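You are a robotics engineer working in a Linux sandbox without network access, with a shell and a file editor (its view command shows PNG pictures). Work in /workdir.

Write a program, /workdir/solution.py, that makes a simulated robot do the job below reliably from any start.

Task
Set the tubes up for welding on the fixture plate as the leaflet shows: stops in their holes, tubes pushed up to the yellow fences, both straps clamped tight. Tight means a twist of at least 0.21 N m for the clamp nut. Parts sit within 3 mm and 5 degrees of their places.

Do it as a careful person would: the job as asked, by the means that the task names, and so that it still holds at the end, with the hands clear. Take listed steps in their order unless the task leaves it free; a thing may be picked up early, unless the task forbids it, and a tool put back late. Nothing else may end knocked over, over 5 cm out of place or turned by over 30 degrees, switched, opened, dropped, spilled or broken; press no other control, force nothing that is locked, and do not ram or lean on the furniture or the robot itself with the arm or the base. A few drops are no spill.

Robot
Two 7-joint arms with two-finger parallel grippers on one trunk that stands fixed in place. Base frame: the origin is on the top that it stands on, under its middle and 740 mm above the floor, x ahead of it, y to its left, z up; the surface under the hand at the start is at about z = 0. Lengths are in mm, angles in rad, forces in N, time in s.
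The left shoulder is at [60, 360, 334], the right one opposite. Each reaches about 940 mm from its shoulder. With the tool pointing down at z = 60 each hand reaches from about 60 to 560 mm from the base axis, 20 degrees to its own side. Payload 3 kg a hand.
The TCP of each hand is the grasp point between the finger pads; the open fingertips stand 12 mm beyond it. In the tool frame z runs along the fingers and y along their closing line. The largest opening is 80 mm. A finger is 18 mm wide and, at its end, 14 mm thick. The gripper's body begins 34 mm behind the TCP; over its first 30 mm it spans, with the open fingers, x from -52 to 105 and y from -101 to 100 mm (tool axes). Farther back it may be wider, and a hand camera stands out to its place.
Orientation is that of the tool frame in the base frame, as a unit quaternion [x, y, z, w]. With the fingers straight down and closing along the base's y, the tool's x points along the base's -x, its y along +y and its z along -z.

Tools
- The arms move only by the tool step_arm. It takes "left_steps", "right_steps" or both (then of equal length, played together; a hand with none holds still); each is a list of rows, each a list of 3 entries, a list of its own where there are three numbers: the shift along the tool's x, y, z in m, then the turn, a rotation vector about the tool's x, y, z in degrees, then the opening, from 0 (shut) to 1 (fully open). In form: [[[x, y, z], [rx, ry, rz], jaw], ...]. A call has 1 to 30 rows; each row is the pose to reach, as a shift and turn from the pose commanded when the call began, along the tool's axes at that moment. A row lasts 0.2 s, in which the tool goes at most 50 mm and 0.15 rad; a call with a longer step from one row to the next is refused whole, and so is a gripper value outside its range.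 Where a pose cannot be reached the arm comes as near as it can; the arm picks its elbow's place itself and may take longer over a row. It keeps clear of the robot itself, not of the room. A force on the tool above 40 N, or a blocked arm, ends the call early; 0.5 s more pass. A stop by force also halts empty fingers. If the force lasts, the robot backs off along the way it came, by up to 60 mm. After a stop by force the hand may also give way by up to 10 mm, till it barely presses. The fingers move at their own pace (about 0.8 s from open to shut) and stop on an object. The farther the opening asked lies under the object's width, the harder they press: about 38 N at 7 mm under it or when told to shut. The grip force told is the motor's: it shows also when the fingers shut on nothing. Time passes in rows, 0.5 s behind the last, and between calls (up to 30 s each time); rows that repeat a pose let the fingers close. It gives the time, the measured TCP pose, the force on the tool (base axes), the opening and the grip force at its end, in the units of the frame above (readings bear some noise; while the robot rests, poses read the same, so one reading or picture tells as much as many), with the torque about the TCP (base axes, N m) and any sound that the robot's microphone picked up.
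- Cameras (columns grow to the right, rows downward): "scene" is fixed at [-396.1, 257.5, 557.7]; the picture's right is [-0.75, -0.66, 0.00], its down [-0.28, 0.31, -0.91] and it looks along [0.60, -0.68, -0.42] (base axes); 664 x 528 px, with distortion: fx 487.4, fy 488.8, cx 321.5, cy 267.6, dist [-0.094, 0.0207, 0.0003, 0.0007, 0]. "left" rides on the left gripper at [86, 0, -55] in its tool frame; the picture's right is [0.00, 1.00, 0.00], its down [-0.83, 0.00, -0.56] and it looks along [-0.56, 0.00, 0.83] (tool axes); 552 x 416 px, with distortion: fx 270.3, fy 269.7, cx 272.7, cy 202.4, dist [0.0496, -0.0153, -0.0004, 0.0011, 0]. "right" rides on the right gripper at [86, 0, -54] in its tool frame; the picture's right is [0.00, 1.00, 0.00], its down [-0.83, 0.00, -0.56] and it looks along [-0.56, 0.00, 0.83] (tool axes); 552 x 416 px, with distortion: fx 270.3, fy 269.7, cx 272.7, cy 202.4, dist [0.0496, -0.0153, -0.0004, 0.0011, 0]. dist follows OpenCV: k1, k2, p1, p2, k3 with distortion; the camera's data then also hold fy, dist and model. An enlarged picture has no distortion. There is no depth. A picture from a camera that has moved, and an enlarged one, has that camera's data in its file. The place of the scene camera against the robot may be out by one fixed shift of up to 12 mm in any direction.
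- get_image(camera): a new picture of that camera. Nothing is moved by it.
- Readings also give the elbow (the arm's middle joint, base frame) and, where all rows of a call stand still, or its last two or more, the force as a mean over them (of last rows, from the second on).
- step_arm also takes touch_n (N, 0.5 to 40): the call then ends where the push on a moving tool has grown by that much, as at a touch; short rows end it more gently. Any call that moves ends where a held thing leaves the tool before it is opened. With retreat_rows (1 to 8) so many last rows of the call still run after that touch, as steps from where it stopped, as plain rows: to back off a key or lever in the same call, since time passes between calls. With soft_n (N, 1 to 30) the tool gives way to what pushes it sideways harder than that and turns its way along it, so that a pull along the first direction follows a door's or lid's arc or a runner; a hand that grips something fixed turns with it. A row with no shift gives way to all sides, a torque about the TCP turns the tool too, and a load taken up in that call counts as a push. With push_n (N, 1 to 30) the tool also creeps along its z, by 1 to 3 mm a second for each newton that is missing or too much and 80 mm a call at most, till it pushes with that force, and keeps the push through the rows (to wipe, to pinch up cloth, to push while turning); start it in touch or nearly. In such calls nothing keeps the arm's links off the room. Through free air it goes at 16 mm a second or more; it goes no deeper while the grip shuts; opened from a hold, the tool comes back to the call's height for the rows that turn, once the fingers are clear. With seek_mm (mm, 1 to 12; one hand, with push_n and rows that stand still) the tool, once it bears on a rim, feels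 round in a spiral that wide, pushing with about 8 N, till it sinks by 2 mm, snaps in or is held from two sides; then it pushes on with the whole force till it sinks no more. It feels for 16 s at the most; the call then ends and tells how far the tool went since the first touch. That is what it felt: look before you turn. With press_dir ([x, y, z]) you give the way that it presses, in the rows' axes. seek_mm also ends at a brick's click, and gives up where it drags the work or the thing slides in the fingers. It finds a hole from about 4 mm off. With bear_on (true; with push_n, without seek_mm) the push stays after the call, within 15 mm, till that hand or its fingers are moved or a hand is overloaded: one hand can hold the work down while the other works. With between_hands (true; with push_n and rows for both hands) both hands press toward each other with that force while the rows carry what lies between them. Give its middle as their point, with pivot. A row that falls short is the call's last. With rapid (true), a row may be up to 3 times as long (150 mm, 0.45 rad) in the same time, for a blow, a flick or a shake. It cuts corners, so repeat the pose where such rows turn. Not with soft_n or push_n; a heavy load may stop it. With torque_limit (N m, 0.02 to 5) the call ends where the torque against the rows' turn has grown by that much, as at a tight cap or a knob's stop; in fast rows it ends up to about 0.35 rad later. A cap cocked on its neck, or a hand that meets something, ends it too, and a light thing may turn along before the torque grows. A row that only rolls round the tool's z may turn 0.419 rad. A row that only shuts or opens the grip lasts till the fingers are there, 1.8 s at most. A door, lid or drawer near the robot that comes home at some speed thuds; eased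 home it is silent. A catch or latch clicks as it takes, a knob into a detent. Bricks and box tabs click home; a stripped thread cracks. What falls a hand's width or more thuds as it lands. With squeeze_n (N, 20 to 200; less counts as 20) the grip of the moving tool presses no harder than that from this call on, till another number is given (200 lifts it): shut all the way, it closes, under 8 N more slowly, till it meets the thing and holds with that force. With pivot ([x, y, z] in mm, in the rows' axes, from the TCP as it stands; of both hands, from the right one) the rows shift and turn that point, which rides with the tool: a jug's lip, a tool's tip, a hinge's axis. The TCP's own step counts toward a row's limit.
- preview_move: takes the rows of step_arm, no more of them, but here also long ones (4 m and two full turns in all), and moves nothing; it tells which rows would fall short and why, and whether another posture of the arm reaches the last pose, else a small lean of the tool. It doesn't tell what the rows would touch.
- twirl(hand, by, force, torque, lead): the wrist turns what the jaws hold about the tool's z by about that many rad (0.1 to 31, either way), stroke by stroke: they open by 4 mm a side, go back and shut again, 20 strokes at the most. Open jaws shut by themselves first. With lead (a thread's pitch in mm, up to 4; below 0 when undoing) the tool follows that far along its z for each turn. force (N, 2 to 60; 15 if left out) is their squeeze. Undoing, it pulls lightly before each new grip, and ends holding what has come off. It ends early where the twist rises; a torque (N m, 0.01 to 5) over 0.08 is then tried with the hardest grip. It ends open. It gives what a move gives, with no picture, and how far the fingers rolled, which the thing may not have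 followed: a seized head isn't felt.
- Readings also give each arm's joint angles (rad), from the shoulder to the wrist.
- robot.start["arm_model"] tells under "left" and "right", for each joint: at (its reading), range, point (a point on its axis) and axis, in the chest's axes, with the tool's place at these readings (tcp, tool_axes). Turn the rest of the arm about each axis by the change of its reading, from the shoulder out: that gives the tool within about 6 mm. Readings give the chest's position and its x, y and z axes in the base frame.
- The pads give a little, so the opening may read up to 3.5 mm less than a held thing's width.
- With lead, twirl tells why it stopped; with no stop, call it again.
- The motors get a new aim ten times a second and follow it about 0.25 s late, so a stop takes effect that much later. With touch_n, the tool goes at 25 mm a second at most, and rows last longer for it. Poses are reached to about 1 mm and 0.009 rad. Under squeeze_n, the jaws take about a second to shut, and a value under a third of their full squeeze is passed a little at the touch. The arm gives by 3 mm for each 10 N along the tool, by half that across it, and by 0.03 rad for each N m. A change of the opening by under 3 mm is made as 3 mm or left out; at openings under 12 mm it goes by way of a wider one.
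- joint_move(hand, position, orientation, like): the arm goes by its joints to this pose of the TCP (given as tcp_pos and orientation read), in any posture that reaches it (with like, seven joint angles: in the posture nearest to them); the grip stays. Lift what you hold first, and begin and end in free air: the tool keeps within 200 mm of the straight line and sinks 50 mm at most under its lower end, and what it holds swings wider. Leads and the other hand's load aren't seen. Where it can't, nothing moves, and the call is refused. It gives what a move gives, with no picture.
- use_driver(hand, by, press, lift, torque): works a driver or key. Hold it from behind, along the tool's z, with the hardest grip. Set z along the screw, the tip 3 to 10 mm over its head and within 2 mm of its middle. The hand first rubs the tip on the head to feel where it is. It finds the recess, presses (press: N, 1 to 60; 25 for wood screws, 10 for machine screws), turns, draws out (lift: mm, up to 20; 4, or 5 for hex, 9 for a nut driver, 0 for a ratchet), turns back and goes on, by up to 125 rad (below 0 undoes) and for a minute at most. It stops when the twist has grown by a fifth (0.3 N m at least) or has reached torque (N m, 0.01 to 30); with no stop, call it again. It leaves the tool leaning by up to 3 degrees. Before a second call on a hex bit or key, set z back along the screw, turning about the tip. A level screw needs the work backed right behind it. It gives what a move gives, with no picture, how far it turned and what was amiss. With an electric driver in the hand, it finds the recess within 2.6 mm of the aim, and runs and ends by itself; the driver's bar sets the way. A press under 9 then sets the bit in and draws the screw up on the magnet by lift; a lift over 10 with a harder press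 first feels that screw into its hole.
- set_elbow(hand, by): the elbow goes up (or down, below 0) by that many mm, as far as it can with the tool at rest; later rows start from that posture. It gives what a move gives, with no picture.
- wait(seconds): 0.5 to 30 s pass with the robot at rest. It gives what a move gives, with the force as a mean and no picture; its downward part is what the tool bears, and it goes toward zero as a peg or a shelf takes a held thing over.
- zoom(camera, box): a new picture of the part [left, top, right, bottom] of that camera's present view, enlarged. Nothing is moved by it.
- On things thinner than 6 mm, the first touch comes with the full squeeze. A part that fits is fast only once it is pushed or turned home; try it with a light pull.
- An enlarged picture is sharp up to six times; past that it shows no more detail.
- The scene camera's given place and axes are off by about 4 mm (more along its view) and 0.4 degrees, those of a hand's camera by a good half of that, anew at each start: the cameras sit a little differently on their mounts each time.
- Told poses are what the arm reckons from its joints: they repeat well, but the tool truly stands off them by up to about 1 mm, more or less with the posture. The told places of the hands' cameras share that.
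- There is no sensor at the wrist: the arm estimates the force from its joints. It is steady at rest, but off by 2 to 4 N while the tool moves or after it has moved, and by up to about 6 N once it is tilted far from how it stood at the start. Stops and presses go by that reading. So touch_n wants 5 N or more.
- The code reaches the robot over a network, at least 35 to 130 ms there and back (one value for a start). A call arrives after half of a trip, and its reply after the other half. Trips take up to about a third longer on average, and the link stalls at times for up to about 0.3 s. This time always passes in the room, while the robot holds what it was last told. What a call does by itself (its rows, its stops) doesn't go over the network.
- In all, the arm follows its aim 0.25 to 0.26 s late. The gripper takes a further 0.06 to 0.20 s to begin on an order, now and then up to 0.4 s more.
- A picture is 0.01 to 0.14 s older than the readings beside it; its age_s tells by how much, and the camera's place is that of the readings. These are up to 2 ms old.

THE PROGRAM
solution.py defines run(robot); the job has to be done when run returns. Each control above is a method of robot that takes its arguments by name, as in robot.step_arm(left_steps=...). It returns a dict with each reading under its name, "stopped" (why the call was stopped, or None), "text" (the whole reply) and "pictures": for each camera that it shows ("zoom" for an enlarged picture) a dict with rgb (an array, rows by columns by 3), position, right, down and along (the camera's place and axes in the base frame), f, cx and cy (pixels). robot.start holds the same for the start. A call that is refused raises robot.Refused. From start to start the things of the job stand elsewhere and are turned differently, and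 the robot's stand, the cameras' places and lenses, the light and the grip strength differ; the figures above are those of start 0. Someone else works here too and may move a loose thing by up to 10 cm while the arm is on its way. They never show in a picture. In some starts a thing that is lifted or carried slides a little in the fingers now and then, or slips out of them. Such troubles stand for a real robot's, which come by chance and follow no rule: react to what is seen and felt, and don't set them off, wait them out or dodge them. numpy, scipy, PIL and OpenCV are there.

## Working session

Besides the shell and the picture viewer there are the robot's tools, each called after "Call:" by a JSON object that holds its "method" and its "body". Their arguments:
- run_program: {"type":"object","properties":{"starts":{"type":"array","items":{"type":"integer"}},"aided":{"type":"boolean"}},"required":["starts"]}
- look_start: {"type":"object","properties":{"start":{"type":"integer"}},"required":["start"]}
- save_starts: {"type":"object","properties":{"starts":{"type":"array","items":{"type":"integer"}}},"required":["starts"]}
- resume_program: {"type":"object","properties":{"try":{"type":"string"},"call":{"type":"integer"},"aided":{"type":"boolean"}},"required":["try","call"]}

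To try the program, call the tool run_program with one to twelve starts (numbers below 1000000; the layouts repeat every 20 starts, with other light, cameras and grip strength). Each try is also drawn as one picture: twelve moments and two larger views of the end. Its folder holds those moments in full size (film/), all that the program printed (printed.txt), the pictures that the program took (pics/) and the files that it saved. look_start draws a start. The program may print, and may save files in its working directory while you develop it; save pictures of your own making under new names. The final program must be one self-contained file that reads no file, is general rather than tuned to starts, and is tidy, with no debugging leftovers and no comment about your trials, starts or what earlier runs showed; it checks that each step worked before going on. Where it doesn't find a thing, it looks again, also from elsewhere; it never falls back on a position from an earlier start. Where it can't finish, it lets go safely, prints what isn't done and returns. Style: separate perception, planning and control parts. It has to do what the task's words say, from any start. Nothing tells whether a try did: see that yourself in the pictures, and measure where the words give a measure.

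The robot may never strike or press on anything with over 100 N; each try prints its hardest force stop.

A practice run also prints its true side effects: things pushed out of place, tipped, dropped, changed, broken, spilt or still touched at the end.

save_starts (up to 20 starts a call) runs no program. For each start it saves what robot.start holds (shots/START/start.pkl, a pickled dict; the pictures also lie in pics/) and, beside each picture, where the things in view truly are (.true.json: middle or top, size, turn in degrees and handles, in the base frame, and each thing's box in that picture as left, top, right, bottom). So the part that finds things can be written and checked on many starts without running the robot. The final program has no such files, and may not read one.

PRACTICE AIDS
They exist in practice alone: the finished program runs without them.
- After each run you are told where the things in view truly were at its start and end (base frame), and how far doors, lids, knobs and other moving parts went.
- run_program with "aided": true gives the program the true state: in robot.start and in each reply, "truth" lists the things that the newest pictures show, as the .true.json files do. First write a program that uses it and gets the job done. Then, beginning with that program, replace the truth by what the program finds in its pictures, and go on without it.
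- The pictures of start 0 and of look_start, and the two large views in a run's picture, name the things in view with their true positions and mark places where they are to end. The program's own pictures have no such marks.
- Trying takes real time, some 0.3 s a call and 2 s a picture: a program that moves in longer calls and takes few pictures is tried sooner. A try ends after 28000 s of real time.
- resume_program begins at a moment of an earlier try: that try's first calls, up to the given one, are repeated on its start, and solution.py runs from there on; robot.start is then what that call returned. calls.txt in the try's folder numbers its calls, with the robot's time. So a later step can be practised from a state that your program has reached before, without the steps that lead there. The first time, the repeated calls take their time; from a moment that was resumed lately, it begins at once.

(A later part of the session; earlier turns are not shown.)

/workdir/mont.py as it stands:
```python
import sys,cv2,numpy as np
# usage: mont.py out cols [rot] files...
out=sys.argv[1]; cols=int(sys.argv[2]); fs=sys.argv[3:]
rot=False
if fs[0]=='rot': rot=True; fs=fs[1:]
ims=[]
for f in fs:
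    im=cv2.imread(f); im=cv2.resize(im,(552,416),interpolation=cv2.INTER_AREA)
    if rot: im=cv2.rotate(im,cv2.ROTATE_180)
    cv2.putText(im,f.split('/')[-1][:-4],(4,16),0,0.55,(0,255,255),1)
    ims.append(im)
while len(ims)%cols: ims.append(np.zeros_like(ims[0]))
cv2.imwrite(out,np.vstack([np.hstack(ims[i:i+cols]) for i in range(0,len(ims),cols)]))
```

```bash
cd /workdir; cat src/45_paths.py src/60_control.py exp/common.py exp/survey.py exp/touch.py
```

```text
# ======================================================================================
# Planning: clearances, postures and paths
# ======================================================================================

FAR = 80.0               # clearances beyond this do not matter
JOINT_WEIGHT = np.array([1.0, 1.0, 0.8, 1.0, 0.6, 0.6, 0.4])
SMOOTH_STEP = np.array([0.8, 0.3, 0.8, 0.3, 0.5, 0.4, 0.35])
NO_LOAD = np.zeros((0, 4))


def clearance(balls, solids):
    """For each stack of balls, its least distance to the solids."""
    points, radius = balls[..., :3], balls[..., 3]
    low = (points - radius[..., None]).min(1) - FAR
    high = (points + radius[..., None]).max(1) + FAR
    room = np.full(len(balls), FAR)
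    for solid in solids:
        lower, upper = solid.bounds()
        near = ((high > lower) & (low < upper)).all(1)
        if near.any():
            gap = (solid.distance(points[near]) - radius[near]).min(1)
            room[near] = np.minimum(room[near], gap)
    return room


def hand_clearance(tools, opening, solids):
    """Least distance of the hand from the solids, at each tool pose."""
    balls = carried(hand_balls(opening, True), np.array([t.p for t in tools]),
                    np.array([t.R for t in tools]))
    return clearance(balls, solids)


def posture_room(joints, solids):
    """A measure in mm of how freely the arm stands: joint limits, itself and the room."""
    arm = Postures(joints)
    links = arm.link_balls()
    moving = np.concatenate([links[:, :-len(ELBOW_BALLS)], arm.on_tool(COARSE_HAND_BALLS)], 1)
    return np.minimum.reduce([250 * (arm.joint_room() - 0.03), arm.self_room(moving),
                              clearance(links, solids) - 12])


def joint_distance(a, b):
    return np.linalg.norm((a - b) * JOINT_WEIGHT, axis=-1)


def awkwardness(joints):
    """Grows as the elbow leaves its place above the shoulder and as the base turns back."""
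    elbow = Postures(joints).elbow - SHOULDER
    return 0.01 * (327 - elbow[:, 2]) + np.maximum(np.abs(joints[:, [0, 2]]) - 1.5, 0).sum(1)


def postures_along(tools, solids):
    """Postures at the first pose from which the arm can pass smoothly through the rest.

    Returns them with the least room that is left on the way.
    """
    joints, room = None, None
    for tool in reversed(tools):
        here = inverse_kinematics(tool)
        if not len(here):
            return here, np.zeros(0)
        free = posture_room(here, solids)
        if joints is not None:
            follows = (np.abs(here[:, None] - joints[None]) < SMOOTH_STEP).all(-1)
            free = np.minimum(free, np.where(follows, room[None], -1.0).max(1))
        joints, room = here[free > 0], free[free > 0]
        if not len(joints):
            break
    return joints, room


class PathFinder:
    """Finds joint-space paths through free air for the arm and what it holds."""

    def __init__(self, solids, opening, load=NO_LOAD):
        self.solids = solids
        self.shape = np.vstack([hand_balls(opening, False), load])
        self.rng = np.random.default_rng(0)

    def room(self, arm):
        hand, links = arm.on_tool(self.shape), arm.link_balls()
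        everything = np.concatenate([hand, links], 1)
        own = np.minimum(arm.self_room(everything[:, :-len(ELBOW_BALLS)]),
                         clearance(everything, ROBOT_SOLIDS))
        return clearance(everything, [s for s in self.solids if s not in ROBOT_SOLIDS]), own

    def is_clear(self, a, b, ends):
        """Whether a leg keeps its distance; near the path's ends it may be as close as they are."""
        count = int(np.abs(b - a).max() / 0.04) + 2
        arm = Postures(np.linspace(a, b, count))
        if arm.R[:, 2, 2].max() > -0.2 or arm.p[:, 2].max() > 560:
            return False
        room, own = self.room(arm)
        wanted, wanted_own = np.full(count, 30.0), np.full(count, 3.0)
        for joints, end_room, end_own in ends:
            away = joint_distance(arm.q, joints)
            wanted = np.minimum(wanted, end_room - 3 + 30 * away)
            wanted_own = np.minimum(wanted_own, end_own - 1 + 10 * away)
        return bool((room >= wanted).all() and (own >= wanted_own).all())

    def via_points(self, start, goal, count, spread):
        """Postures round the direct way, with the tool lifted and drawn away from the foot."""
        found = []
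        for _ in range(count):
            t = self.rng.choice([0.0, 1.0, *self.rng.uniform(0, 1, 3)])
            joints = start + t * (goal - start) + self.rng.normal(0, 0.2 * spread, 7)
            tool = Postures(joints).tool()
            outward = unit((tool.p - SHOULDER) * (1, 1, 0))
            tool.p += outward * self.rng.uniform(-60, 110) * spread
            tool.p[2] = max(tool.p[2], 90) + self.rng.uniform(0, 130) * spread
            options = inverse_kinematics(tool, joints[6] + np.linspace(-0.6, 0.6, 7))
            if len(options):
                found.append(options[joint_distance(options, joints).argmin()])
        if not found:
            return []
        room, own = self.room(Postures(np.array(found)))
        return [q for q, a, b in zip(found, room, own) if a > 25 and b > 3]

    def find(self, start, goal):
        """The shortest clear chain of legs over a growing set of via points, or None."""
        ends = [(q, *(v[0] for v in self.room(Postures(q)))) for q in (start, goal)]
        nodes, checked = [start, goal], {}
        for count, spread in ((0, 0), (30, 0.6), (60, 1.0), (120, 1.5), (200, 2.0)):
            nodes += self.via_points(start, goal, count, spread)
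            stack = np.array(nodes)
            cost = joint_distance(stack[:, None], stack[None]) + 0.25
            for (i, j), clear in checked.items():
                if not clear:
                    cost[i, j] = cost[j, i] = 0
            for _ in range(150):
                _, before = dijkstra(cost, indices=0, return_predecessors=True)
                if before[1] < 0:
                    break
                chain = [1]
                while chain[0] != 0:
                    chain.insert(0, before[chain[0]])
                for i, j in zip(chain, chain[1:]):
                    if (i, j) not in checked:
                        checked[i, j] = self.is_clear(nodes[i], nodes[j], ends)
                    if not checked[i, j]:
                        cost[i, j] = cost[j, i] = 0
                        break
                else:
                    return [q for i, j in zip(chain, chain[1:])
                            for q in split_leg(nodes[i], nodes[j])]
        return None


def split_leg(a, b):
    """Way points of a leg, so close that the tool strays little from the lines between them."""
    p = Postures(np.linspace(a, b, 9)).p
    line = unit(p[-1] - p[0] + 1e-6)
    stray = np.linalg.norm(np.cross(p - p[0], line), axis=1).max()
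    if stray < 130 and p[:, 2].min() > min(p[0, 2], p[-1, 2]) - 30:
        return [b]
    return split_leg(a, (a + b) / 2) + split_leg((a + b) / 2, b)


# ======================================================================================
# Control
# ======================================================================================

ROW_TURN = 0.13
MAX_ROWS = 30


class Arm:
    """One arm: keeps its latest readings and turns wanted poses into calls."""

    def __init__(self, robot, side):
        self.robot, self.side = robot, side
        self.read(robot.start)
        self.commanded = self.pose
        self.jaw = min(self.opening / FULL_OPENING, 1.0)

    def read(self, reply):
        name = self.side + "_"
        self.reply = reply
        self.pose = Pose(reply[name + "tcp_pos"],
                         Rotation.from_quat(reply[name + "orientation"]).as_matrix())
        self.joints = np.array(reply[name + "joint angles"], float)
        self.opening = float(reply[name + "gripper_width"])
        self.force = np.array(reply.get(name + "mean force", reply[name + "contact_force"]), float)
        self.torque = np.array(reply[name + "torque"], float)

    def rows(self, targets, step):
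        """Rows that lead from the commanded pose through the targets in straight lines."""
        rows, last = [], self.commanded
        for target in targets:
            twist = last.twist_to(target)
            count = int(max(np.linalg.norm(twist[:3]) / step,
                            np.linalg.norm(twist[3:]) / ROW_TURN)) + 1
            rows += [last.nudged(twist * (k + 1) / count) for k in range(count)]
            last = target
        return rows

    def encode(self, poses):
        twists = [self.commanded.twist_to(pose) for pose in poses]
        return {self.side + "_steps": [[(t[:3] / 1000).tolist(), np.degrees(t[3:]).tolist(),
                                        self.jaw] for t in twists]}

    def play(self, poses, **options):
        """Runs the rows; False if they were stopped or fell short."""
        for first in range(0, len(poses), MAX_ROWS):
            part = poses[first:first + MAX_ROWS]
            self.read(self.robot.step_arm(**self.encode(part), **options))
            if self.reply["stopped"] or "out of reach" in self.reply["text"]:
                self.commanded = self.pose
                return False
            self.commanded = self.pose if "push_n" in options else part[-1]
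        return True

    def move(self, *targets, step=20.0, rest=0, **options):
        """Moves in straight lines, by at most step mm a row, and rests for some rows."""
        rows = self.rows(targets, step)
        return self.play(rows + rows[-1:] * rest, **options)

    def reaches(self, *targets):
        """Asks the controller whether it could move through the targets."""
        rows = self.rows(targets, 12.0)
        rows = [rows[int(k)] for k in np.linspace(0, len(rows) - 1, min(len(rows), MAX_ROWS))]
        return "fall short" not in self.robot.preview_move(**self.encode(rows))["text"]

    def set_opening(self, opening, **options):
        self.jaw = float(np.clip(opening / FULL_OPENING, 0, 1))
        self.play([self.commanded] * 2, **options)

    def swing_to(self, joints):
        """Goes to a posture by its joints; False if that is refused or stopped."""
        tool = Postures(joints).tool()
        try:
            self.read(self.robot.joint_move(
                hand=self.side, position=tool.p.tolist(),
                orientation=Rotation.from_matrix(tool.R).as_quat().tolist(), like=joints.tolist()))
        except self.robot.Refused:
            return False
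        self.commanded = self.pose if self.reply["stopped"] else tool
        return not self.reply["stopped"]


import pickle, time
np.set_printoptions(precision=2,suppress=True,linewidth=170)
def keep(name,pic,arm,reply=None):
    pic=dict(pic); pic['tool_p']=arm.pose.p; pic['tool_R']=arm.pose.R; pic['q']=arm.joints; pic['opening']=arm.opening
    if reply is not None: pic['truth']=reply.get('truth')
    pickle.dump(pic,open(name+'.pkl','wb')); cv2.imwrite(name+'.png',pic['rgb'][:,:,::-1])
def goto(A,tools,solids,load=NO_LOAD,fold=None):
    q,r=postures_along(tools,solids)
    if fold is not None:
        m=(np.abs(q[:,4])>1.7)==fold; q,r=q[m],r[m]
    if not len(q): print('no posture',tools[0].p); return False
    cost=joint_distance(q,A.joints)*0.5+2*awkwardness(q)-np.minimum(r,40)/12
    g=q[cost.argmin()]
    path=PathFinder(solids,A.opening,load).find(A.joints,g)
    if path is None: print('no path',g); return False
    for w in path:
        if not A.swing_to(w): print('swing failed',w,A.reply['stopped']); return False
    if np.abs(A.joints-g).max()>0.15: print('posture differs',g,A.joints)
    return True
def campose(cam,yaw,pitch):
    R=tool_axes(np.radians(yaw),np.radians(pitch)); return Pose(np.array(cam,float)-R@[86,0,-55],R)
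def park(robot):
    L=Arm(robot,'left'); L.move(L.pose.shifted([0,0,420-L.pose.p[2]]),Pose((380,420,420),L.pose.R),step=45); return L
def snap(robot,A,name):
    d=robot.get_image(camera='right'); keep(name,d['pictures']['right'],A,d); return d
def basic_solids(wall):
    return ROBOT_SOLIDS+[block((-500,1500),(-2000,2000),(-100,0)),block((-500,1500),(wall-500,wall),(0,2000)),block((760,1500),(-2000,2000),(0,2000))]
def truth_of(d,name): return [t for t in d['truth'] if t['name']==name]
def run(robot):
    A=Arm(robot,'right'); park(robot)
    wall=min(A.pose.p[1]-110,-680)
    solids=basic_solids(wall)+[block((-300,900),(-2000,2000),(0,270))]
    i=0
    for cam,yaw,pitch in [((300,-400,480),0,30),((470,-400,450),0,34),((350,-50,450),0,34),((300,-480,450),-90,10)]:
        if goto(A,[campose(cam,yaw,pitch)],solids): d=snap(robot,A,'s%d'%i); print(i,A.joints)
        i+=1
    ys=[t['centre'][1] for t in truth_of(d,'stop block')]
    wall=ys[0]-130 if ys else wall
    solids=basic_solids(wall)+[block((-300,900),(-2000,2000),(0,270))]
    for cam,yaw,pitch in [((450,wall+190,420),0,34),((130,wall+190,420),0,34),((100,wall+220,420),180,30)]:
        if goto(A,[campose(cam,yaw,pitch)],solids): d=snap(robot,A,'s%d'%i); print(i,A.joints)
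        i+=1
def touch(A,d,name,**k):
    p0=A.pose.p.copy(); f0=A.force.copy()
    A.move(A.commanded.shifted(d),step=3,touch_n=6); t=A.reply['text'].split('\n')[-1]
    print(name,A.pose.p,'dF',A.force-f0,t if name=='table' else A.reply['stopped'] is not None)
    A.move(Pose(p0,A.commanded.R))
def run(robot):
    A=Arm(robot,'right'); park(robot)
    plate=[block((184,424),(-750,-405),(0,20)),block((400,421),(-730,-405),(0,42)),block((200,421),(-431,-409),(0,42)),post(312.5,-468.6,7,(0,72)),post(312.5,-618.6,7,(0,72)),block((530,760),(-800,-340),(0,270))]
    solids=basic_solids(-1000)+plate+[block((-100,530),(-1000,-750),(0,36)),block((-100,180),(-1000,-400),(0,36)),block((424,600),(-1000,0),(0,36))]
    def at(p,yaw,pitch,fold=None,low=20):
        T=Pose(p,tool_axes(np.radians(yaw),np.radians(pitch)))
        ok=goto(A,[T,T.shifted([0,0,-low])],solids,fold=fold); return ok
    i=0
    for cam,yaw,pitch,fold in [((290,-600,330),0,30,None),((290,-600,330),90,20,None),((330,-600,330),170,-5,None),((290,-560,330),-90,30,None),((200,-600,250),0,5,None)]:
        if goto(A,[campose(cam,yaw,pitch)],solids,fold=fold): snap(robot,A,'c%02d'%i)
        i+=1
    for p,yaw,pitch,fold in [((312,-670,110),0,0,False),((312,-670,110),90,0,False),((312,-670,110),-90,0,False),((312,-670,110),0,0,True),((312,-670,110),90,0,True),((312,-570,110),180,0,True),((312,-520,110),0,0,True),((312,-520,110),-90,0,True),((312,-520,110),0,25,False),((250,-500,90),-30,45,False),((250,-650,90),-50,20,False),((380,-600,110),90,0,False)]:
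        if at(p,yaw,pitch,fold): snap(robot,A,'c%02d'%i); print(i,A.joints,A.pose.p-p)
        i+=1
    A.set_opening(0)
    if at((480,-740,50),0,0,False): touch(A,[0,0,-45],'table')
    if at((337,-693,55),0,0,False): touch(A,[0,0,-30],'plate')
    if at((410,-640,75),0,0,False): touch(A,[0,0,-30],'fence')
    if at((312.5,-618.6-7,100),0,0,False): touch(A,[0,0,-30],'stud')
    for pitch in (50,60):
        if at((240,-620,70),-90,pitch,low=5): touch(A,[0,0,-45],'box%d'%pitch)
    for pitch in (-35,-45):
        if at((240,-590,75),90,pitch,low=5): touch(A,[0,0,-45],'cam%d'%pitch)
    if at((300,-900,200),90,60,low=5):
        print(A.joints); touch(A,[0,-85,0],'wall'); A.move(A.commanded.shifted([0,-80,0]),step=5,touch_n=6); touch(A,[0,-85,0],'wall')
```

```bash
cd /workdir; cat runs/011_start4/printed.txt; ls runs/011_start4 runs/011_start4/film; ls runs; cat /tmp/lst.txt | head -60
```

```text
no posture [ 290.  -538.   248.9]
5 [-0.09  0.07 -0.78  2.73  0.14  0.37 -0.99] [ 0.4 -0.3 -0.2]
6 [ 0.01  0.07 -0.87  2.73  0.15  0.37 -2.57] [0.  0.2 0.2]
7 [-0.15  0.06 -0.71  2.73  0.1   0.36  0.61] [-0.4  0.1 -0.2]
no posture [ 312. -670.  110.]
no posture [ 312. -670.  110.]
10 [-0.17  0.31 -0.62  2.41 -2.77 -0.51 -1.09] [-0.1  0.2 -0.4]
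11 [ 0.32  0.34 -1.05  2.54 -2.52 -0.52  1.87] [ 0.4 -0.2 -0.6]
12 [ 0.05  0.26 -0.72  2.5  -2.76 -0.48 -2.56] [0.5 0.1 0.3]
13 [ 0.45 -0.07 -0.95  2.77 -0.35  0.84 -0.2 ] [0.6 0.2 0.3]
14 [ 0.35  0.21 -0.9   2.7   0.11  1.11 -0.17] [-0.1  0.   0. ]
15 [ 0.09  0.21 -1.01  2.65  0.23  0.75 -0.27] [-0.1  0.1 -0.2]
16 [ 0.07  0.06 -0.68  2.73  0.1   0.37 -2.29] [ 0.   0.2 -0.1]
no posture [ 480. -740.   50.]
plate [ 337.3 -692.7   31.9] dF [-1.7 -0.7 -1.1] True
fence [ 410.9 -640.1   51.8] dF [2.1 0.5 1.6] True
stud [ 312.7 -625.6   79.5] dF [-0.1 -0.2  1.9] True
box50 [ 240.2 -620.3   34.3] dF [ 0.1 -0.1  1.9] True
box60 [ 240.4 -620.3   41.9] dF [-1.2  0.4 -0.1] True
cam-35 [ 240.2 -590.7   42.8] dF [-2.2  0.6  2.4] True
cam-45 [ 239.9 -590.    52. ] dF [-1.7 -0.8 -0.8] True
[-1.31  0.21  0.2   2.29 -2.27  0.55 -0.59]
wall [ 299.6 -984.6  199.4] dF [ 1.2  0.8 -0.4] False
wall [ 300.3 -985.1  199. ] dF [ 1.   0.3 -0.9] True
runs/011_start4:
c00.pkl
c00.png
c02.pkl
c02.png
c03.pkl
c03.png
c04.pkl
c04.png
c05.pkl
c05.png
c06.pkl
c06.png
c07.pkl
c07.png
c10.pkl
c10.png
c11.pkl
c11.png
c12.pkl
c12.png
c13.pkl
c13.png
c14.pkl
c14.png
c15.pkl
c15.png
c16.pkl
c16.png
calls.txt
film
film.png
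pics
printed.txt
solution.py

runs/011_start4/film:
00_0s.png
01_17s.png
02_30s.png
03_42s.png
04_55s.png
05_66s.png
06_73s.png
07_85s.png
08_99s.png
09_110s.png
10_127s.png
11_135s.png
002_start1
003_start1
004_start1
005_start16
006_start0
007_start0
008_start0
009_start4
010_start16
010_start4
011_start4
==  0 L [571.0, -113.0, 319.7] R [68.3, -779.9, 282.5] [0.001, 1.0, -0.001, 0.0] cam [-396.1  257.5  557.7]
    clamp nut [472, -543, 6] [30, 30, 12] 152.0 0 
    clamp nut [491, -436, 6] [30, 30, 12] -119.0 0 
    clamp strap [415, -752, 6] [22, 170, 12] -92.0 0 
    clamp strap [458, -704, 6] [22, 170, 12] -85.0 0 
    long tube [318, -186, 13] [275, 25, 25] 1.0 0 
    long tube [454, -92, 13] [275, 25, 25] 9.0 0 
    round stop [37, -731, 17] [24, 24, 34] -91.0 0 
    round stop [68, -592, 17] [24, 24, 34] -51.0 0 
    round stop [87, -527, 17] [24, 24, 34] -150.0 0 
    round stop [93, -780, 17] [24, 24, 34] 41.0 0 
    round stop [163, -556, 17] [24, 24, 34] -136.0 0 
    round stop [168, -803, 17] [24, 24, 34] -122.0 0 
    short tube [191, -261, 13] [124, 25, 25] -8.0 0 
    short tube [404, -257, 13] [124, 25, 25] -177.0 0 
    short tube [515, -806, 13] [124, 25, 25] 179.0 0 
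    stop block [260, -765, 9] [150, 96, 18] -90.0 0 
==  1 L [485.2, -4.8, 339.1] R [409.6, -486.8, 344.8] [0.0, 1.0, 0.0, 0.0] cam [-58.3 275.7 935.3]
    clamp nut [464, -277, 6] [30, 30, 12] -140.0 0 
    clamp nut [471, -506, 6] [30, 30, 12] 43.0 0 
    clamp strap [425, -601, 6] [22, 170, 12] -89.0 0 
    clamp strap [502, -648, 6] [22, 170, 12] -89.0 0 
    long tube [365, -60, 13] [275, 25, 25] 0.0 0 
    long tube [525, -3, 13] [275, 25, 25] -178.0 0 
    round stop [291, -769, 17] [24, 24, 34] 176.0 0 
    round stop [340, -574, 12] [24, 24, 34] 2.0 90 
    round stop [381, -640, 17] [24, 24, 34] 90.0 0 
    round stop [475, -364, 17] [24, 24, 34] 6.0 0 
    rubber glide [414, 94, 6] [39, 39, 12] -90.0 0 
    rubber glide [486, 94, 6] [39, 39, 12] -90.0 0 
    short tube [184, -111, 13] [124, 25, 25] -179.0 0 
    short tube [371, -148, 13] [124, 25, 25] -24.0 0 
    short tube [398, -722, 13] [124, 25, 25] -36.0 0 
    welding leaflet [632, -348, 133] [420, 193, 265] -89.0 0 
==  2 L [553.7, -83.5, 281.3] R [401.0, -527.7, 373.8] [0.0, 1.0, 0.001, 0.0] cam [-308.6  292.9 1150.3]
    clamp nut [469, -586, 6] [30, 30, 12] -179.0 0 
    clamp nut [487, -503, 6] [30, 30, 12] -128.0 0 
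    clamp strap [414, -768, 6] [22, 170, 12] -90.0 0 
    clamp strap [571, -646, 6] [22, 170, 12] -93.0 0 
    long tube [372, -67, 13] [275, 25, 25] -1.0 0 
    long tube [398, 6, 13] [275, 25, 25] -172.0 0 
    round stop [341, -706, 17] [24, 24, 34] -163.0 0 
    round stop [347, -645, 17] [24, 24, 34] -121.0 0 
    round stop [368, -578, 17] [24, 24, 34] 43.0 0 
    round stop [421, -598, 17] [24, 24, 34] -136.0 0 
    rubber glide [414, 94, 6] [39, 39, 12] -90.0 0 
    rubber glide [486, 94, 6] [39, 39, 12] -90.0 0 
    rubber glide [486, 166, 6] [39, 39, 12] -90.0 0 
    short tube [381, -138, 13] [124, 25, 25] 23.0 0 
    short tube [474, -362, 13] [124, 25, 25] 75.0 0 
    welding leaflet [638, -360, 133] [420, 193, 265] -89.0 0 
==  3 L [550.7, -103.6, 323.2] R [694.2, -359.9, 322.6] [0.0, 1.0, 0.0, -0.001] cam [-98.9 -34.4 882.3]
    clamp nut [490, -681, 6] [30, 30, 12] 6.0 0 
    clamp nut [506, -503, 6] [30, 30, 12] 158.0 0 
    clamp strap [411, -603, 6] [22, 170, 12] -89.0 0 
    clamp strap [439, -554, 6] [22, 170, 12] -91.0 0 
    knurled foot [331, 144, 24] [42, 42, 40] -90.0 0 
    long tube [443, 79, 13] [275, 25, 25] -2.0 0 
    long tube [472, -50, 13] [275, 25, 25] -7.0 0 
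    round stop [450, -452, 17] [24, 24, 34] 46.0 0 
```

View /workdir/runs/011_start4/film.png

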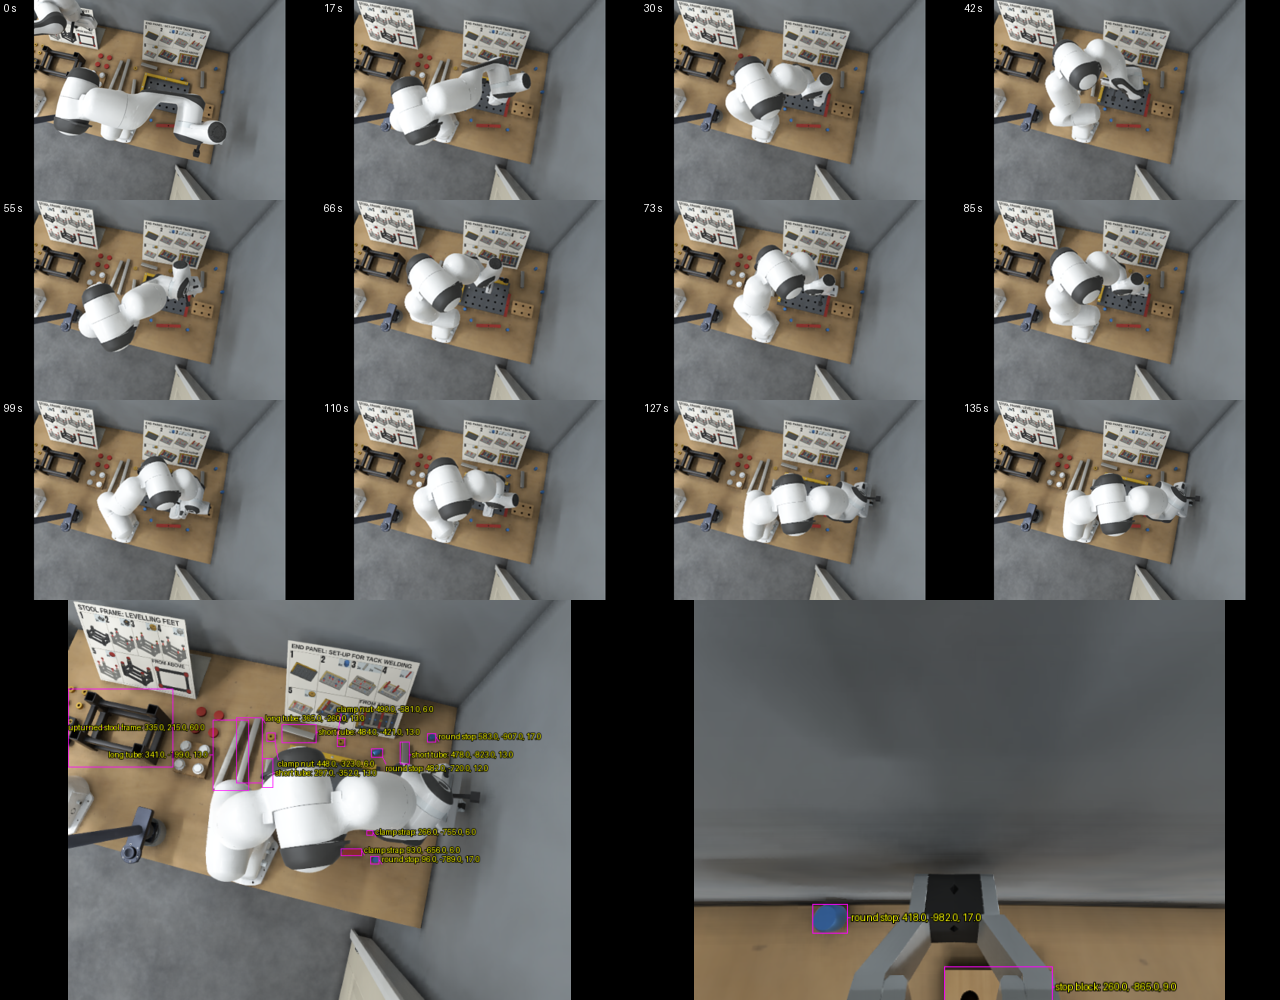

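```bash
cd /workdir; python3 - <<'E'
import cv2,glob,numpy as np
fs=sorted(glob.glob('runs/011_start4/film/*.png'))
ims=[]
for f in fs:
    im=cv2.imread(f); 
    c=im[150:330,300:520]; c=cv2.resize(c,None,fx=1.6,fy=1.6,interpolation=cv2.INTER_CUBIC); cv2.putText(c,f.split('/')[-1],(2,14),0,0.5,(0,255,255),1); ims.append(c)
print(im.shape)
cv2.imwrite('v/t.png',np.vstack([np.hstack(ims[i:i+4]) for i in (0,4,8)]))
E
cat runs/011_start4/calls.txt | head -33
```

```text
(400, 640, 3)
1 3.9 s step_arm
2 6.2 s joint_move
3 6.3 s get_image
4 10.9 s joint_move
5 11.0 s get_image
6 17.0 s joint_move
7 17.0 s get_image
8 19.1 s joint_move
9 19.2 s get_image
10 20.8 s joint_move
11 20.8 s get_image
12 23.8 s joint_move
13 23.8 s get_image
14 28.4 s joint_move
15 29.6 s joint_move
16 29.7 s get_image
17 32.6 s joint_move
18 35.3 s joint_move
19 37.4 s joint_move
20 37.5 s get_image
21 42.2 s joint_move
22 42.2 s get_image
23 45.2 s joint_move
24 49.7 s joint_move
25 49.8 s get_image
26 51.7 s joint_move
27 54.9 s joint_move
28 56.5 s joint_move
29 56.5 s get_image
30 57.7 s joint_move
31 58.9 s joint_move
32 58.9 s get_image
33 60.2 s joint_move
```

View /workdir/v/t.png

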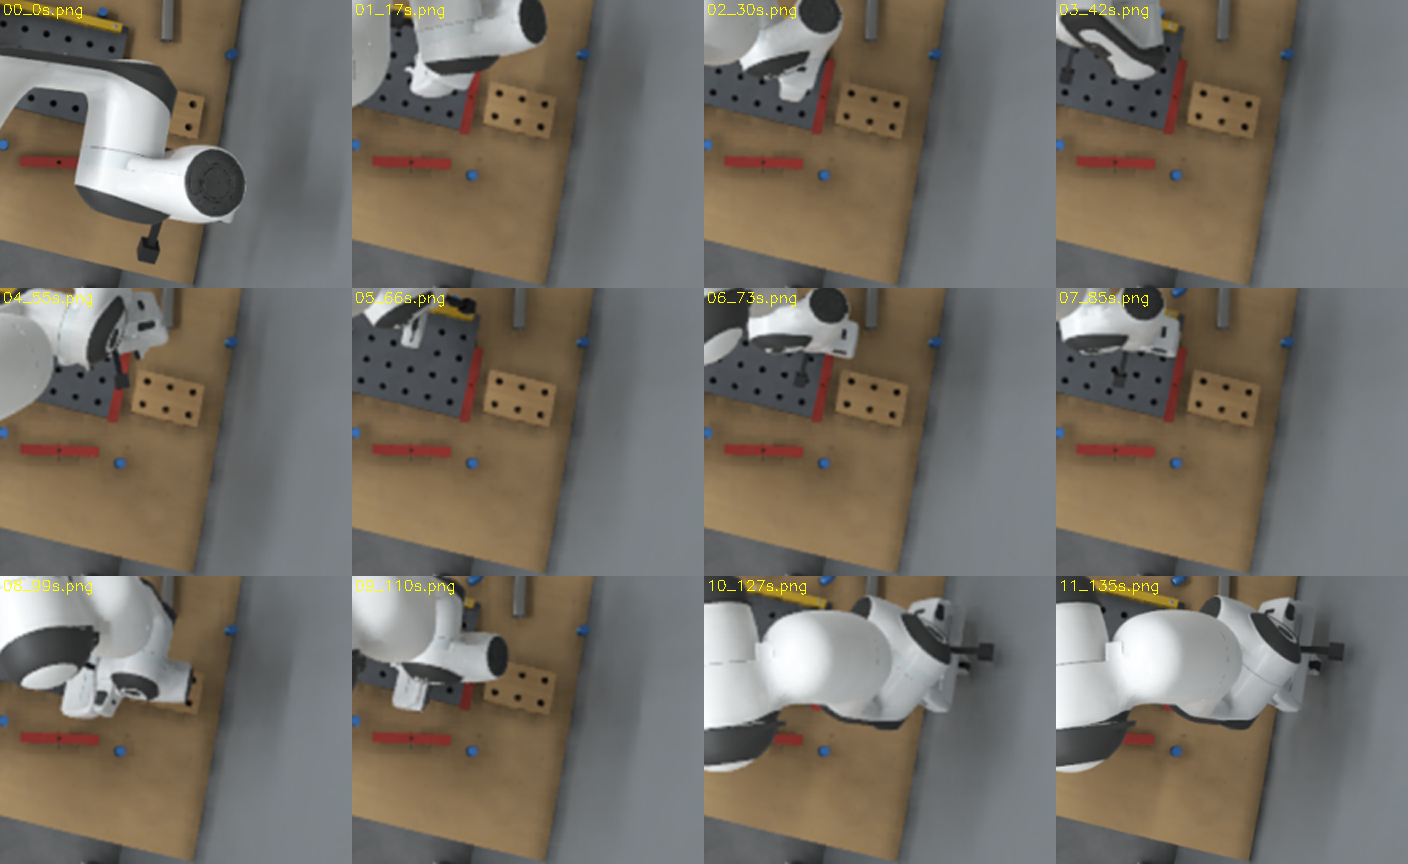

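```bash
cd /workdir; python3 - <<'E'
import cv2,glob,numpy as np
fs=sorted(glob.glob('runs/011_start4/film/*.png'))
ims=[]
for f in fs:
    im=cv2.imread(f); 
    c=im[90:220,290:450]; c=cv2.resize(c,None,fx=2.2,fy=2.2,interpolation=cv2.INTER_CUBIC); cv2.putText(c,f.split('/')[-1],(2,14),0,0.5,(0,255,255),1); ims.append(c)
cv2.imwrite('v/t.png',np.vstack([np.hstack(ims[i:i+4]) for i in (0,4,8)]))
E
grep -A25 "==  4 " /tmp/lst.txt | head -24
```

```text
==  4 L [482.9, -47.9, 369.1] R [68.5, -779.9, 343.5] [0.0, 1.0, 0.001, 0.0] cam [  19.6 -579.2 1178.1]
    clamp nut [448, -323, 6] [30, 30, 12] -10.0 0 
    clamp nut [490, -581, 6] [30, 30, 12] 43.0 0 
    clamp strap [93, -656, 6] [22, 170, 12] 12.0 0 
    clamp strap [266, -755, 6] [22, 170, 12] -90.0 0 
    long tube [341, -199, 13] [275, 25, 25] -5.0 0 
    long tube [365, -260, 13] [275, 25, 25] 0.0 0 
    round stop [96, -789, 17] [24, 24, 34] -29.0 0 
    round stop [100, -530, 17] [24, 24, 34] 119.0 0 
    round stop [165, -470, 17] [24, 24, 34] 124.0 0 
    round stop [418, -982, 17] [24, 24, 34] 156.0 0 
    round stop [442, -677, 17] [24, 24, 34] -75.0 0 
    round stop [583, -907, 17] [24, 24, 34] 21.0 0 
    rubber glide [486, -34, 6] [39, 39, 12] -90.0 0 
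    short tube [297, -352, 13] [124, 25, 25] 8.0 0 
    short tube [478, -823, 13] [124, 25, 25] 9.0 0 
    short tube [484, -421, 13] [124, 25, 25] -94.0 0 
==  5 L [592.4, -117.5, 277.0] R [406.8, -534.3, 276.3] [0.0, 1.0, 0.0, 0.0] cam [ -8.1  84.2 932.1]
    clamp nut [479, -534, 6] [30, 30, 12] 158.0 0 
    clamp nut [488, -287, 6] [30, 30, 12] 33.0 0 
    clamp strap [417, -647, 6] [22, 170, 12] -90.0 0 
    clamp strap [423, -602, 6] [22, 170, 12] -91.0 0 
    long tube [358, -63, 13] [275, 25, 25] -1.0 0 
    long tube [383, 13, 13] [275, 25, 25] -10.0 0 
```

View /workdir/v/t.png

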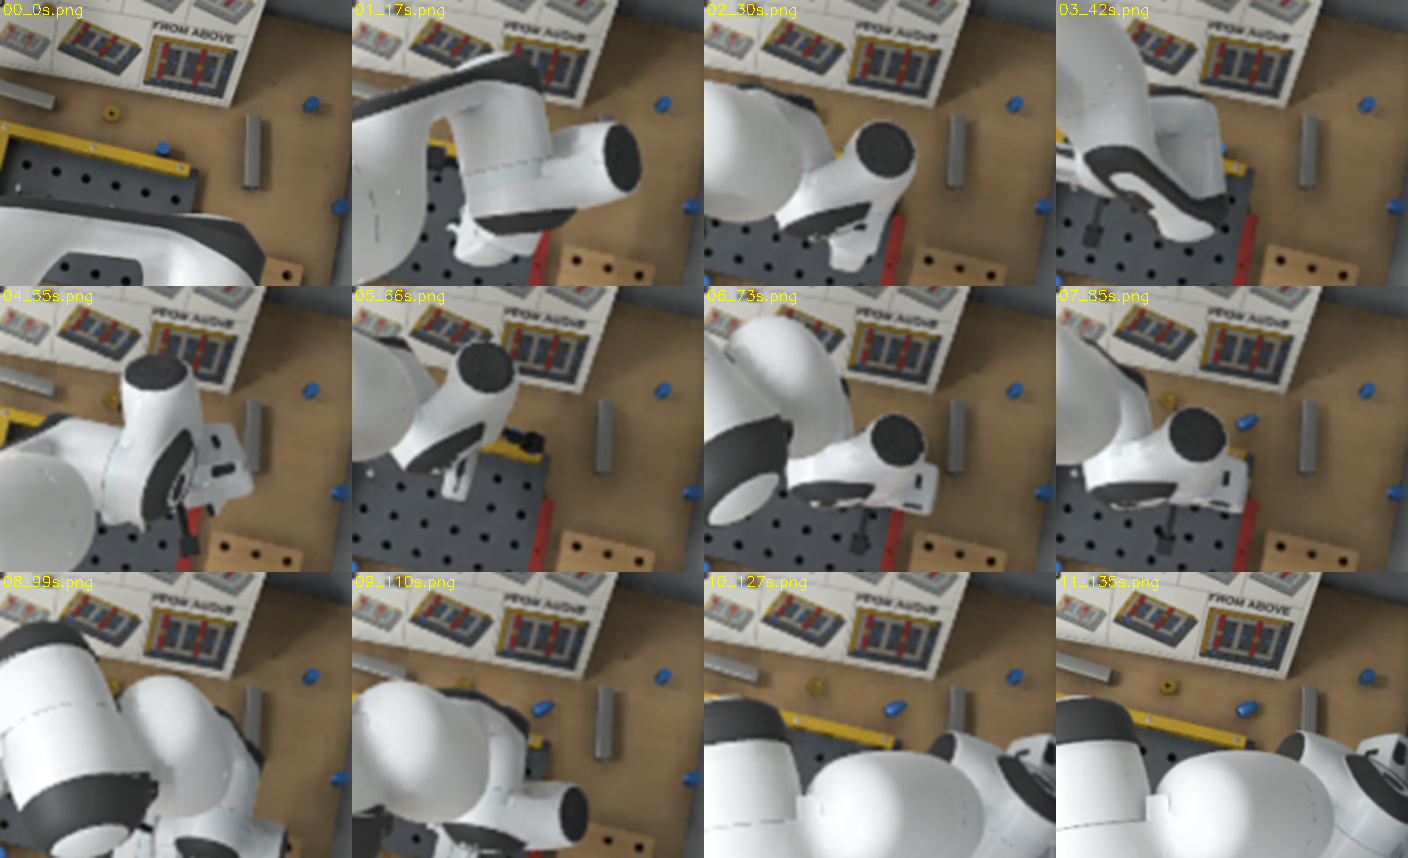

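```bash
cd /workdir
cat /tmp/pl.py; sed -n 1,40p lib0.py; python3 -c "
import pickle
d=pickle.load(open('runs/011_start4/c05.pkl','rb'))
for k,v in d.items():
    if k!='rgb': print(k,v)
d=pickle.load(open('runs/010_start4/s0.pkl','rb'))
for t in d['truth']: print(t)
"; python3 mont.py v/t.png 4 runs/011_start4/c*.png
```

```text
import pickle,cv2,numpy as np,sys
sys.path.insert(0,'/workdir')
from lib0 import project
def rays(pic,uv):
    uv=np.array(uv,float).reshape(-1,1,2)
    K=np.array([[pic['f'],0,pic['cx']],[0,pic.get('fy',pic['f']),pic['cy']],[0,0,1]])
    n=cv2.undistortPoints(uv,K,np.array(pic.get('dist',np.zeros(5)),float)).reshape(-1,2)
    return n[:,:1]*pic['right']+n[:,1:]*pic['down']+pic['along']
def onz(pic,uv,z):
    r=rays(pic,uv); return pic['position']+r*((z-pic['position'][2])/r[:,2])[:,None]
def ortho(pic,z,x0,x1,y0,y1,s):
    X,Y=np.meshgrid(np.arange(x1,x0,-s),np.arange(y1,y0,-s),indexing='ij')
    uv=project(pic,np.c_[X.ravel(),Y.ravel(),np.full(X.size,z)]).astype(np.float32).reshape(*X.shape,2)
    return cv2.remap(pic['rgb'][:,:,::-1].copy(),uv[...,0],uv[...,1],cv2.INTER_CUBIC)
if __name__=='__main__':
  for n in ['a2','a3','a1']:
    p=pickle.load(open(f'runs/004_start1/{n}.pkl','rb'))
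    g=cv2.GaussianBlur(p['rgb'].mean(2).astype(np.float32),(0,0),0.7)
    bg=cv2.medianBlur(g.astype(np.uint8),41).astype(np.float32)
    m=(g<0.65*bg).astype(np.uint8)
    k,l,st,c=cv2.connectedComponentsWithStats(m)
    pts=[c[i] for i in range(1,k) if 60<st[i,4]<900 and st[i,4]>0.62*st[i,2]*st[i,3] and 0.6<st[i,2]/st[i,3]<1.7]
    for z in (20,):
        P=onz(p,pts,z); print(n,z,p['position']); print(np.round(P[:,:2],1).tolist())
  p=pickle.load(open(f'runs/004_start1/a2.pkl','rb'))
  cv2.imwrite('v/t.png',np.hstack([ortho(p,20,150,500,-600,-150,0.5),ortho(p,40,150,500,-600,-150,0.5)]))
import numpy as np, cv2, pickle, time
from scipy.spatial.transform import Rotation as Rot
def Rdown(yaw_deg=0.0, pitch=0.0):
    # yaw 0: tool x along -x base
    R0=np.diag([-1.,1.,-1.])
    return Rot.from_euler('z',yaw_deg,degrees=True).as_matrix()@R0@Rot.from_euler('y',pitch,degrees=True).as_matrix()
class Arm:
    def __init__(s,robot,hand):
        s.r=robot; s.h=hand; s.upd(robot.start); s.jaw=s.w/80
    def upd(s,d):
        s.d=d; s.p=np.array(d[s.h+'_tcp_pos'],float); s.R=Rot.from_quat(d[s.h+'_orientation']).as_matrix(); s.w=d[s.h+'_gripper_width']
        s.q=np.array(d[s.h+'_joint angles']); s.f=np.array(d[s.h+'_contact_force'])
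    def go(s,p=None,R=None,jaw=None,step=45,hold=0,**kw):
        p=s.p if p is None else np.array(p,float); R=s.R if R is None else R
        if jaw is not None: s.jaw=jaw
        while True:
            dp=s.R.T@(p-s.p); rv=Rot.from_matrix(s.R.T@R).as_rotvec()
            n=int(max(1,np.ceil(np.linalg.norm(dp)/step),np.ceil(np.linalg.norm(rv)/0.14)))
            m=min(n,30-hold)
            rows=[[list(dp*(i+1)/n/1000),list(np.degrees(rv)*(i+1)/n),s.jaw] for i in range(m)]
            rows+=[rows[-1]]*hold
            d=s.r.step_arm(**{s.h+'_steps':rows},**kw); s.upd(d)
            if m==n or d['stopped']: return d
def save(name,pic):
    cv2.imwrite(name+'.png',pic['rgb'][:,:,::-1])
    pickle.dump(pic,open(name+'.pkl','wb'))
def project(pic,P):
    P=np.atleast_2d(np.array(P,float))-pic['position']
    x=P@pic['right']/(P@pic['along']); y=P@pic['down']/(P@pic['along'])
    if 'dist' in pic:
        k1,k2,p1,p2,k3=pic['dist']; r2=x*x+y*y; g=1+k1*r2+k2*r2*r2+k3*r2**3
        x,y=x*g+2*p1*x*y+p2*(r2+2*x*x), y*g+p1*(r2+2*y*y)+2*p2*x*y
    return np.c_[pic['f']*x+pic['cx'],pic.get('fy',pic['f'])*y+pic['cy']]
def zoomat(robot,cam,pic,P,k,name):
    u,v=project(pic,P)[0]; w=552/k/2; h=416/k/2
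    u=np.clip(u,w,552-w); v=np.clip(v,h,416-h)
    d=robot.zoom(camera=cam,box=[float(u-w),float(v-h),float(u+w),float(v+h)]); save(name,d['pictures']['zoom'])
SH=np.array([60,-360,334.])
LO=np.array([-2.86234,-1.72788,-2.86234,0.10472,-2.86234,-0.57596,-3.64774]); HI=np.array([2.86234,1.72788,2.86234,3.03687,2.86234,3.12414,2.07694])
def rz(a): c,s=np.cos(a),np.sin(a); return np.array([[c,-s,0],[s,c,0],[0,0,1]])
position [ 226.6 -669.9  165.1]
right [9.e-04 1.e+00 6.e-04]
down [ 0.8254 -0.0011  0.5645]
along [ 0.5645 -0.     -0.8254]
f 270.3
cx 272.7
cy 202.4
fy 269.7
dist [ 0.0496 -0.0153 -0.0004  0.0011  0.    ]
model radial
age_s 0.028
tool_p [ 312.4 -670.3  109.8]
tool_R [[-0.999998  0.        0.002   ]
 [ 0.        1.        0.      ]
 [-0.002     0.       -0.999998]]
q [-0.086  0.068 -0.775  2.726  0.136  0.37  -0.986]
opening 80.0
truth None
{'name': 'long tube', 'centre': [341.0, -199.0, 13.0], 'size': [275.0, 25.0, 25.0], 'yaw': -5.0, 'tilt': 0, 'foot_top_z': [0.0, 25.0]}
{'name': 'long tube', 'centre': [365.0, -260.0, 13.0], 'size': [275.0, 25.0, 25.0], 'yaw': 0.0, 'tilt': 0, 'foot_top_z': [0.0, 25.0]}
{'name': 'short tube', 'centre': [297.0, -352.0, 13.0], 'size': [124.0, 25.0, 25.0], 'yaw': 8.0, 'tilt': 0, 'foot_top_z': [0.0, 25.0]}
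{'name': 'short tube', 'centre': [484.0, -421.0, 13.0], 'size': [124.0, 25.0, 25.0], 'yaw': -94.0, 'tilt': 0, 'foot_top_z': [0.0, 25.0]}
{'name': 'short tube', 'centre': [478.0, -823.0, 13.0], 'size': [124.0, 25.0, 25.0], 'yaw': 9.0, 'tilt': 0, 'foot_top_z': [0.0, 25.0]}
{'name': 'round stop', 'centre': [165.0, -470.0, 17.0], 'size': [24.0, 24.0, 34.0], 'yaw': 124.0, 'tilt': 0, 'foot_top_z': [0.0, 35.0]}
{'name': 'round stop', 'centre': [442.0, -677.0, 17.0], 'size': [24.0, 24.0, 34.0], 'yaw': -75.0, 'tilt': 0, 'foot_top_z': [0.0, 35.0]}
{'name': 'round stop', 'centre': [583.0, -907.0, 17.0], 'size': [24.0, 24.0, 34.0], 'yaw': 21.0, 'tilt': 0, 'foot_top_z': [0.0, 35.0]}
{'name': 'round stop', 'centre': [100.0, -530.0, 17.0], 'size': [24.0, 24.0, 34.0], 'yaw': 119.0, 'tilt': 0, 'foot_top_z': [0.0, 35.0]}
{'name': 'round stop', 'centre': [96.0, -789.0, 17.0], 'size': [24.0, 24.0, 34.0], 'yaw': -29.0, 'tilt': 0, 'foot_top_z': [0.0, 35.0]}
{'name': 'round stop', 'centre': [418.0, -982.0, 17.0], 'size': [24.0, 24.0, 34.0], 'yaw': 156.0, 'tilt': 0, 'foot_top_z': [0.0, 35.0]}
{'name': 'clamp strap', 'centre': [266.0, -755.0, 6.0], 'size': [22.0, 170.0, 12.0], 'yaw': -90.0, 'tilt': 0, 'foot_top_z': [0.0, 12.0]}
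{'name': 'clamp strap', 'centre': [93.0, -656.0, 6.0], 'size': [22.0, 170.0, 12.0], 'yaw': 12.0, 'tilt': 0, 'foot_top_z': [0.0, 12.0]}
{'name': 'clamp nut', 'centre': [448.0, -323.0, 6.0], 'size': [30.0, 30.0, 12.0], 'yaw': -10.0, 'tilt': 0, 'foot_top_z': [0.0, 12.0]}
{'name': 'clamp nut', 'centre': [490.0, -581.0, 6.0], 'size': [30.0, 30.0, 12.0], 'yaw': 43.0, 'tilt': 0, 'foot_top_z': [0.0, 12.0]}
{'name': 'upturned stool frame', 'centre': [335.0, 215.0, 60.0], 'size': [288.0, 188.0, 120.0], 'yaw': -90.0, 'tilt': 0, 'foot_top_z': [0.0, 120.0]}
```

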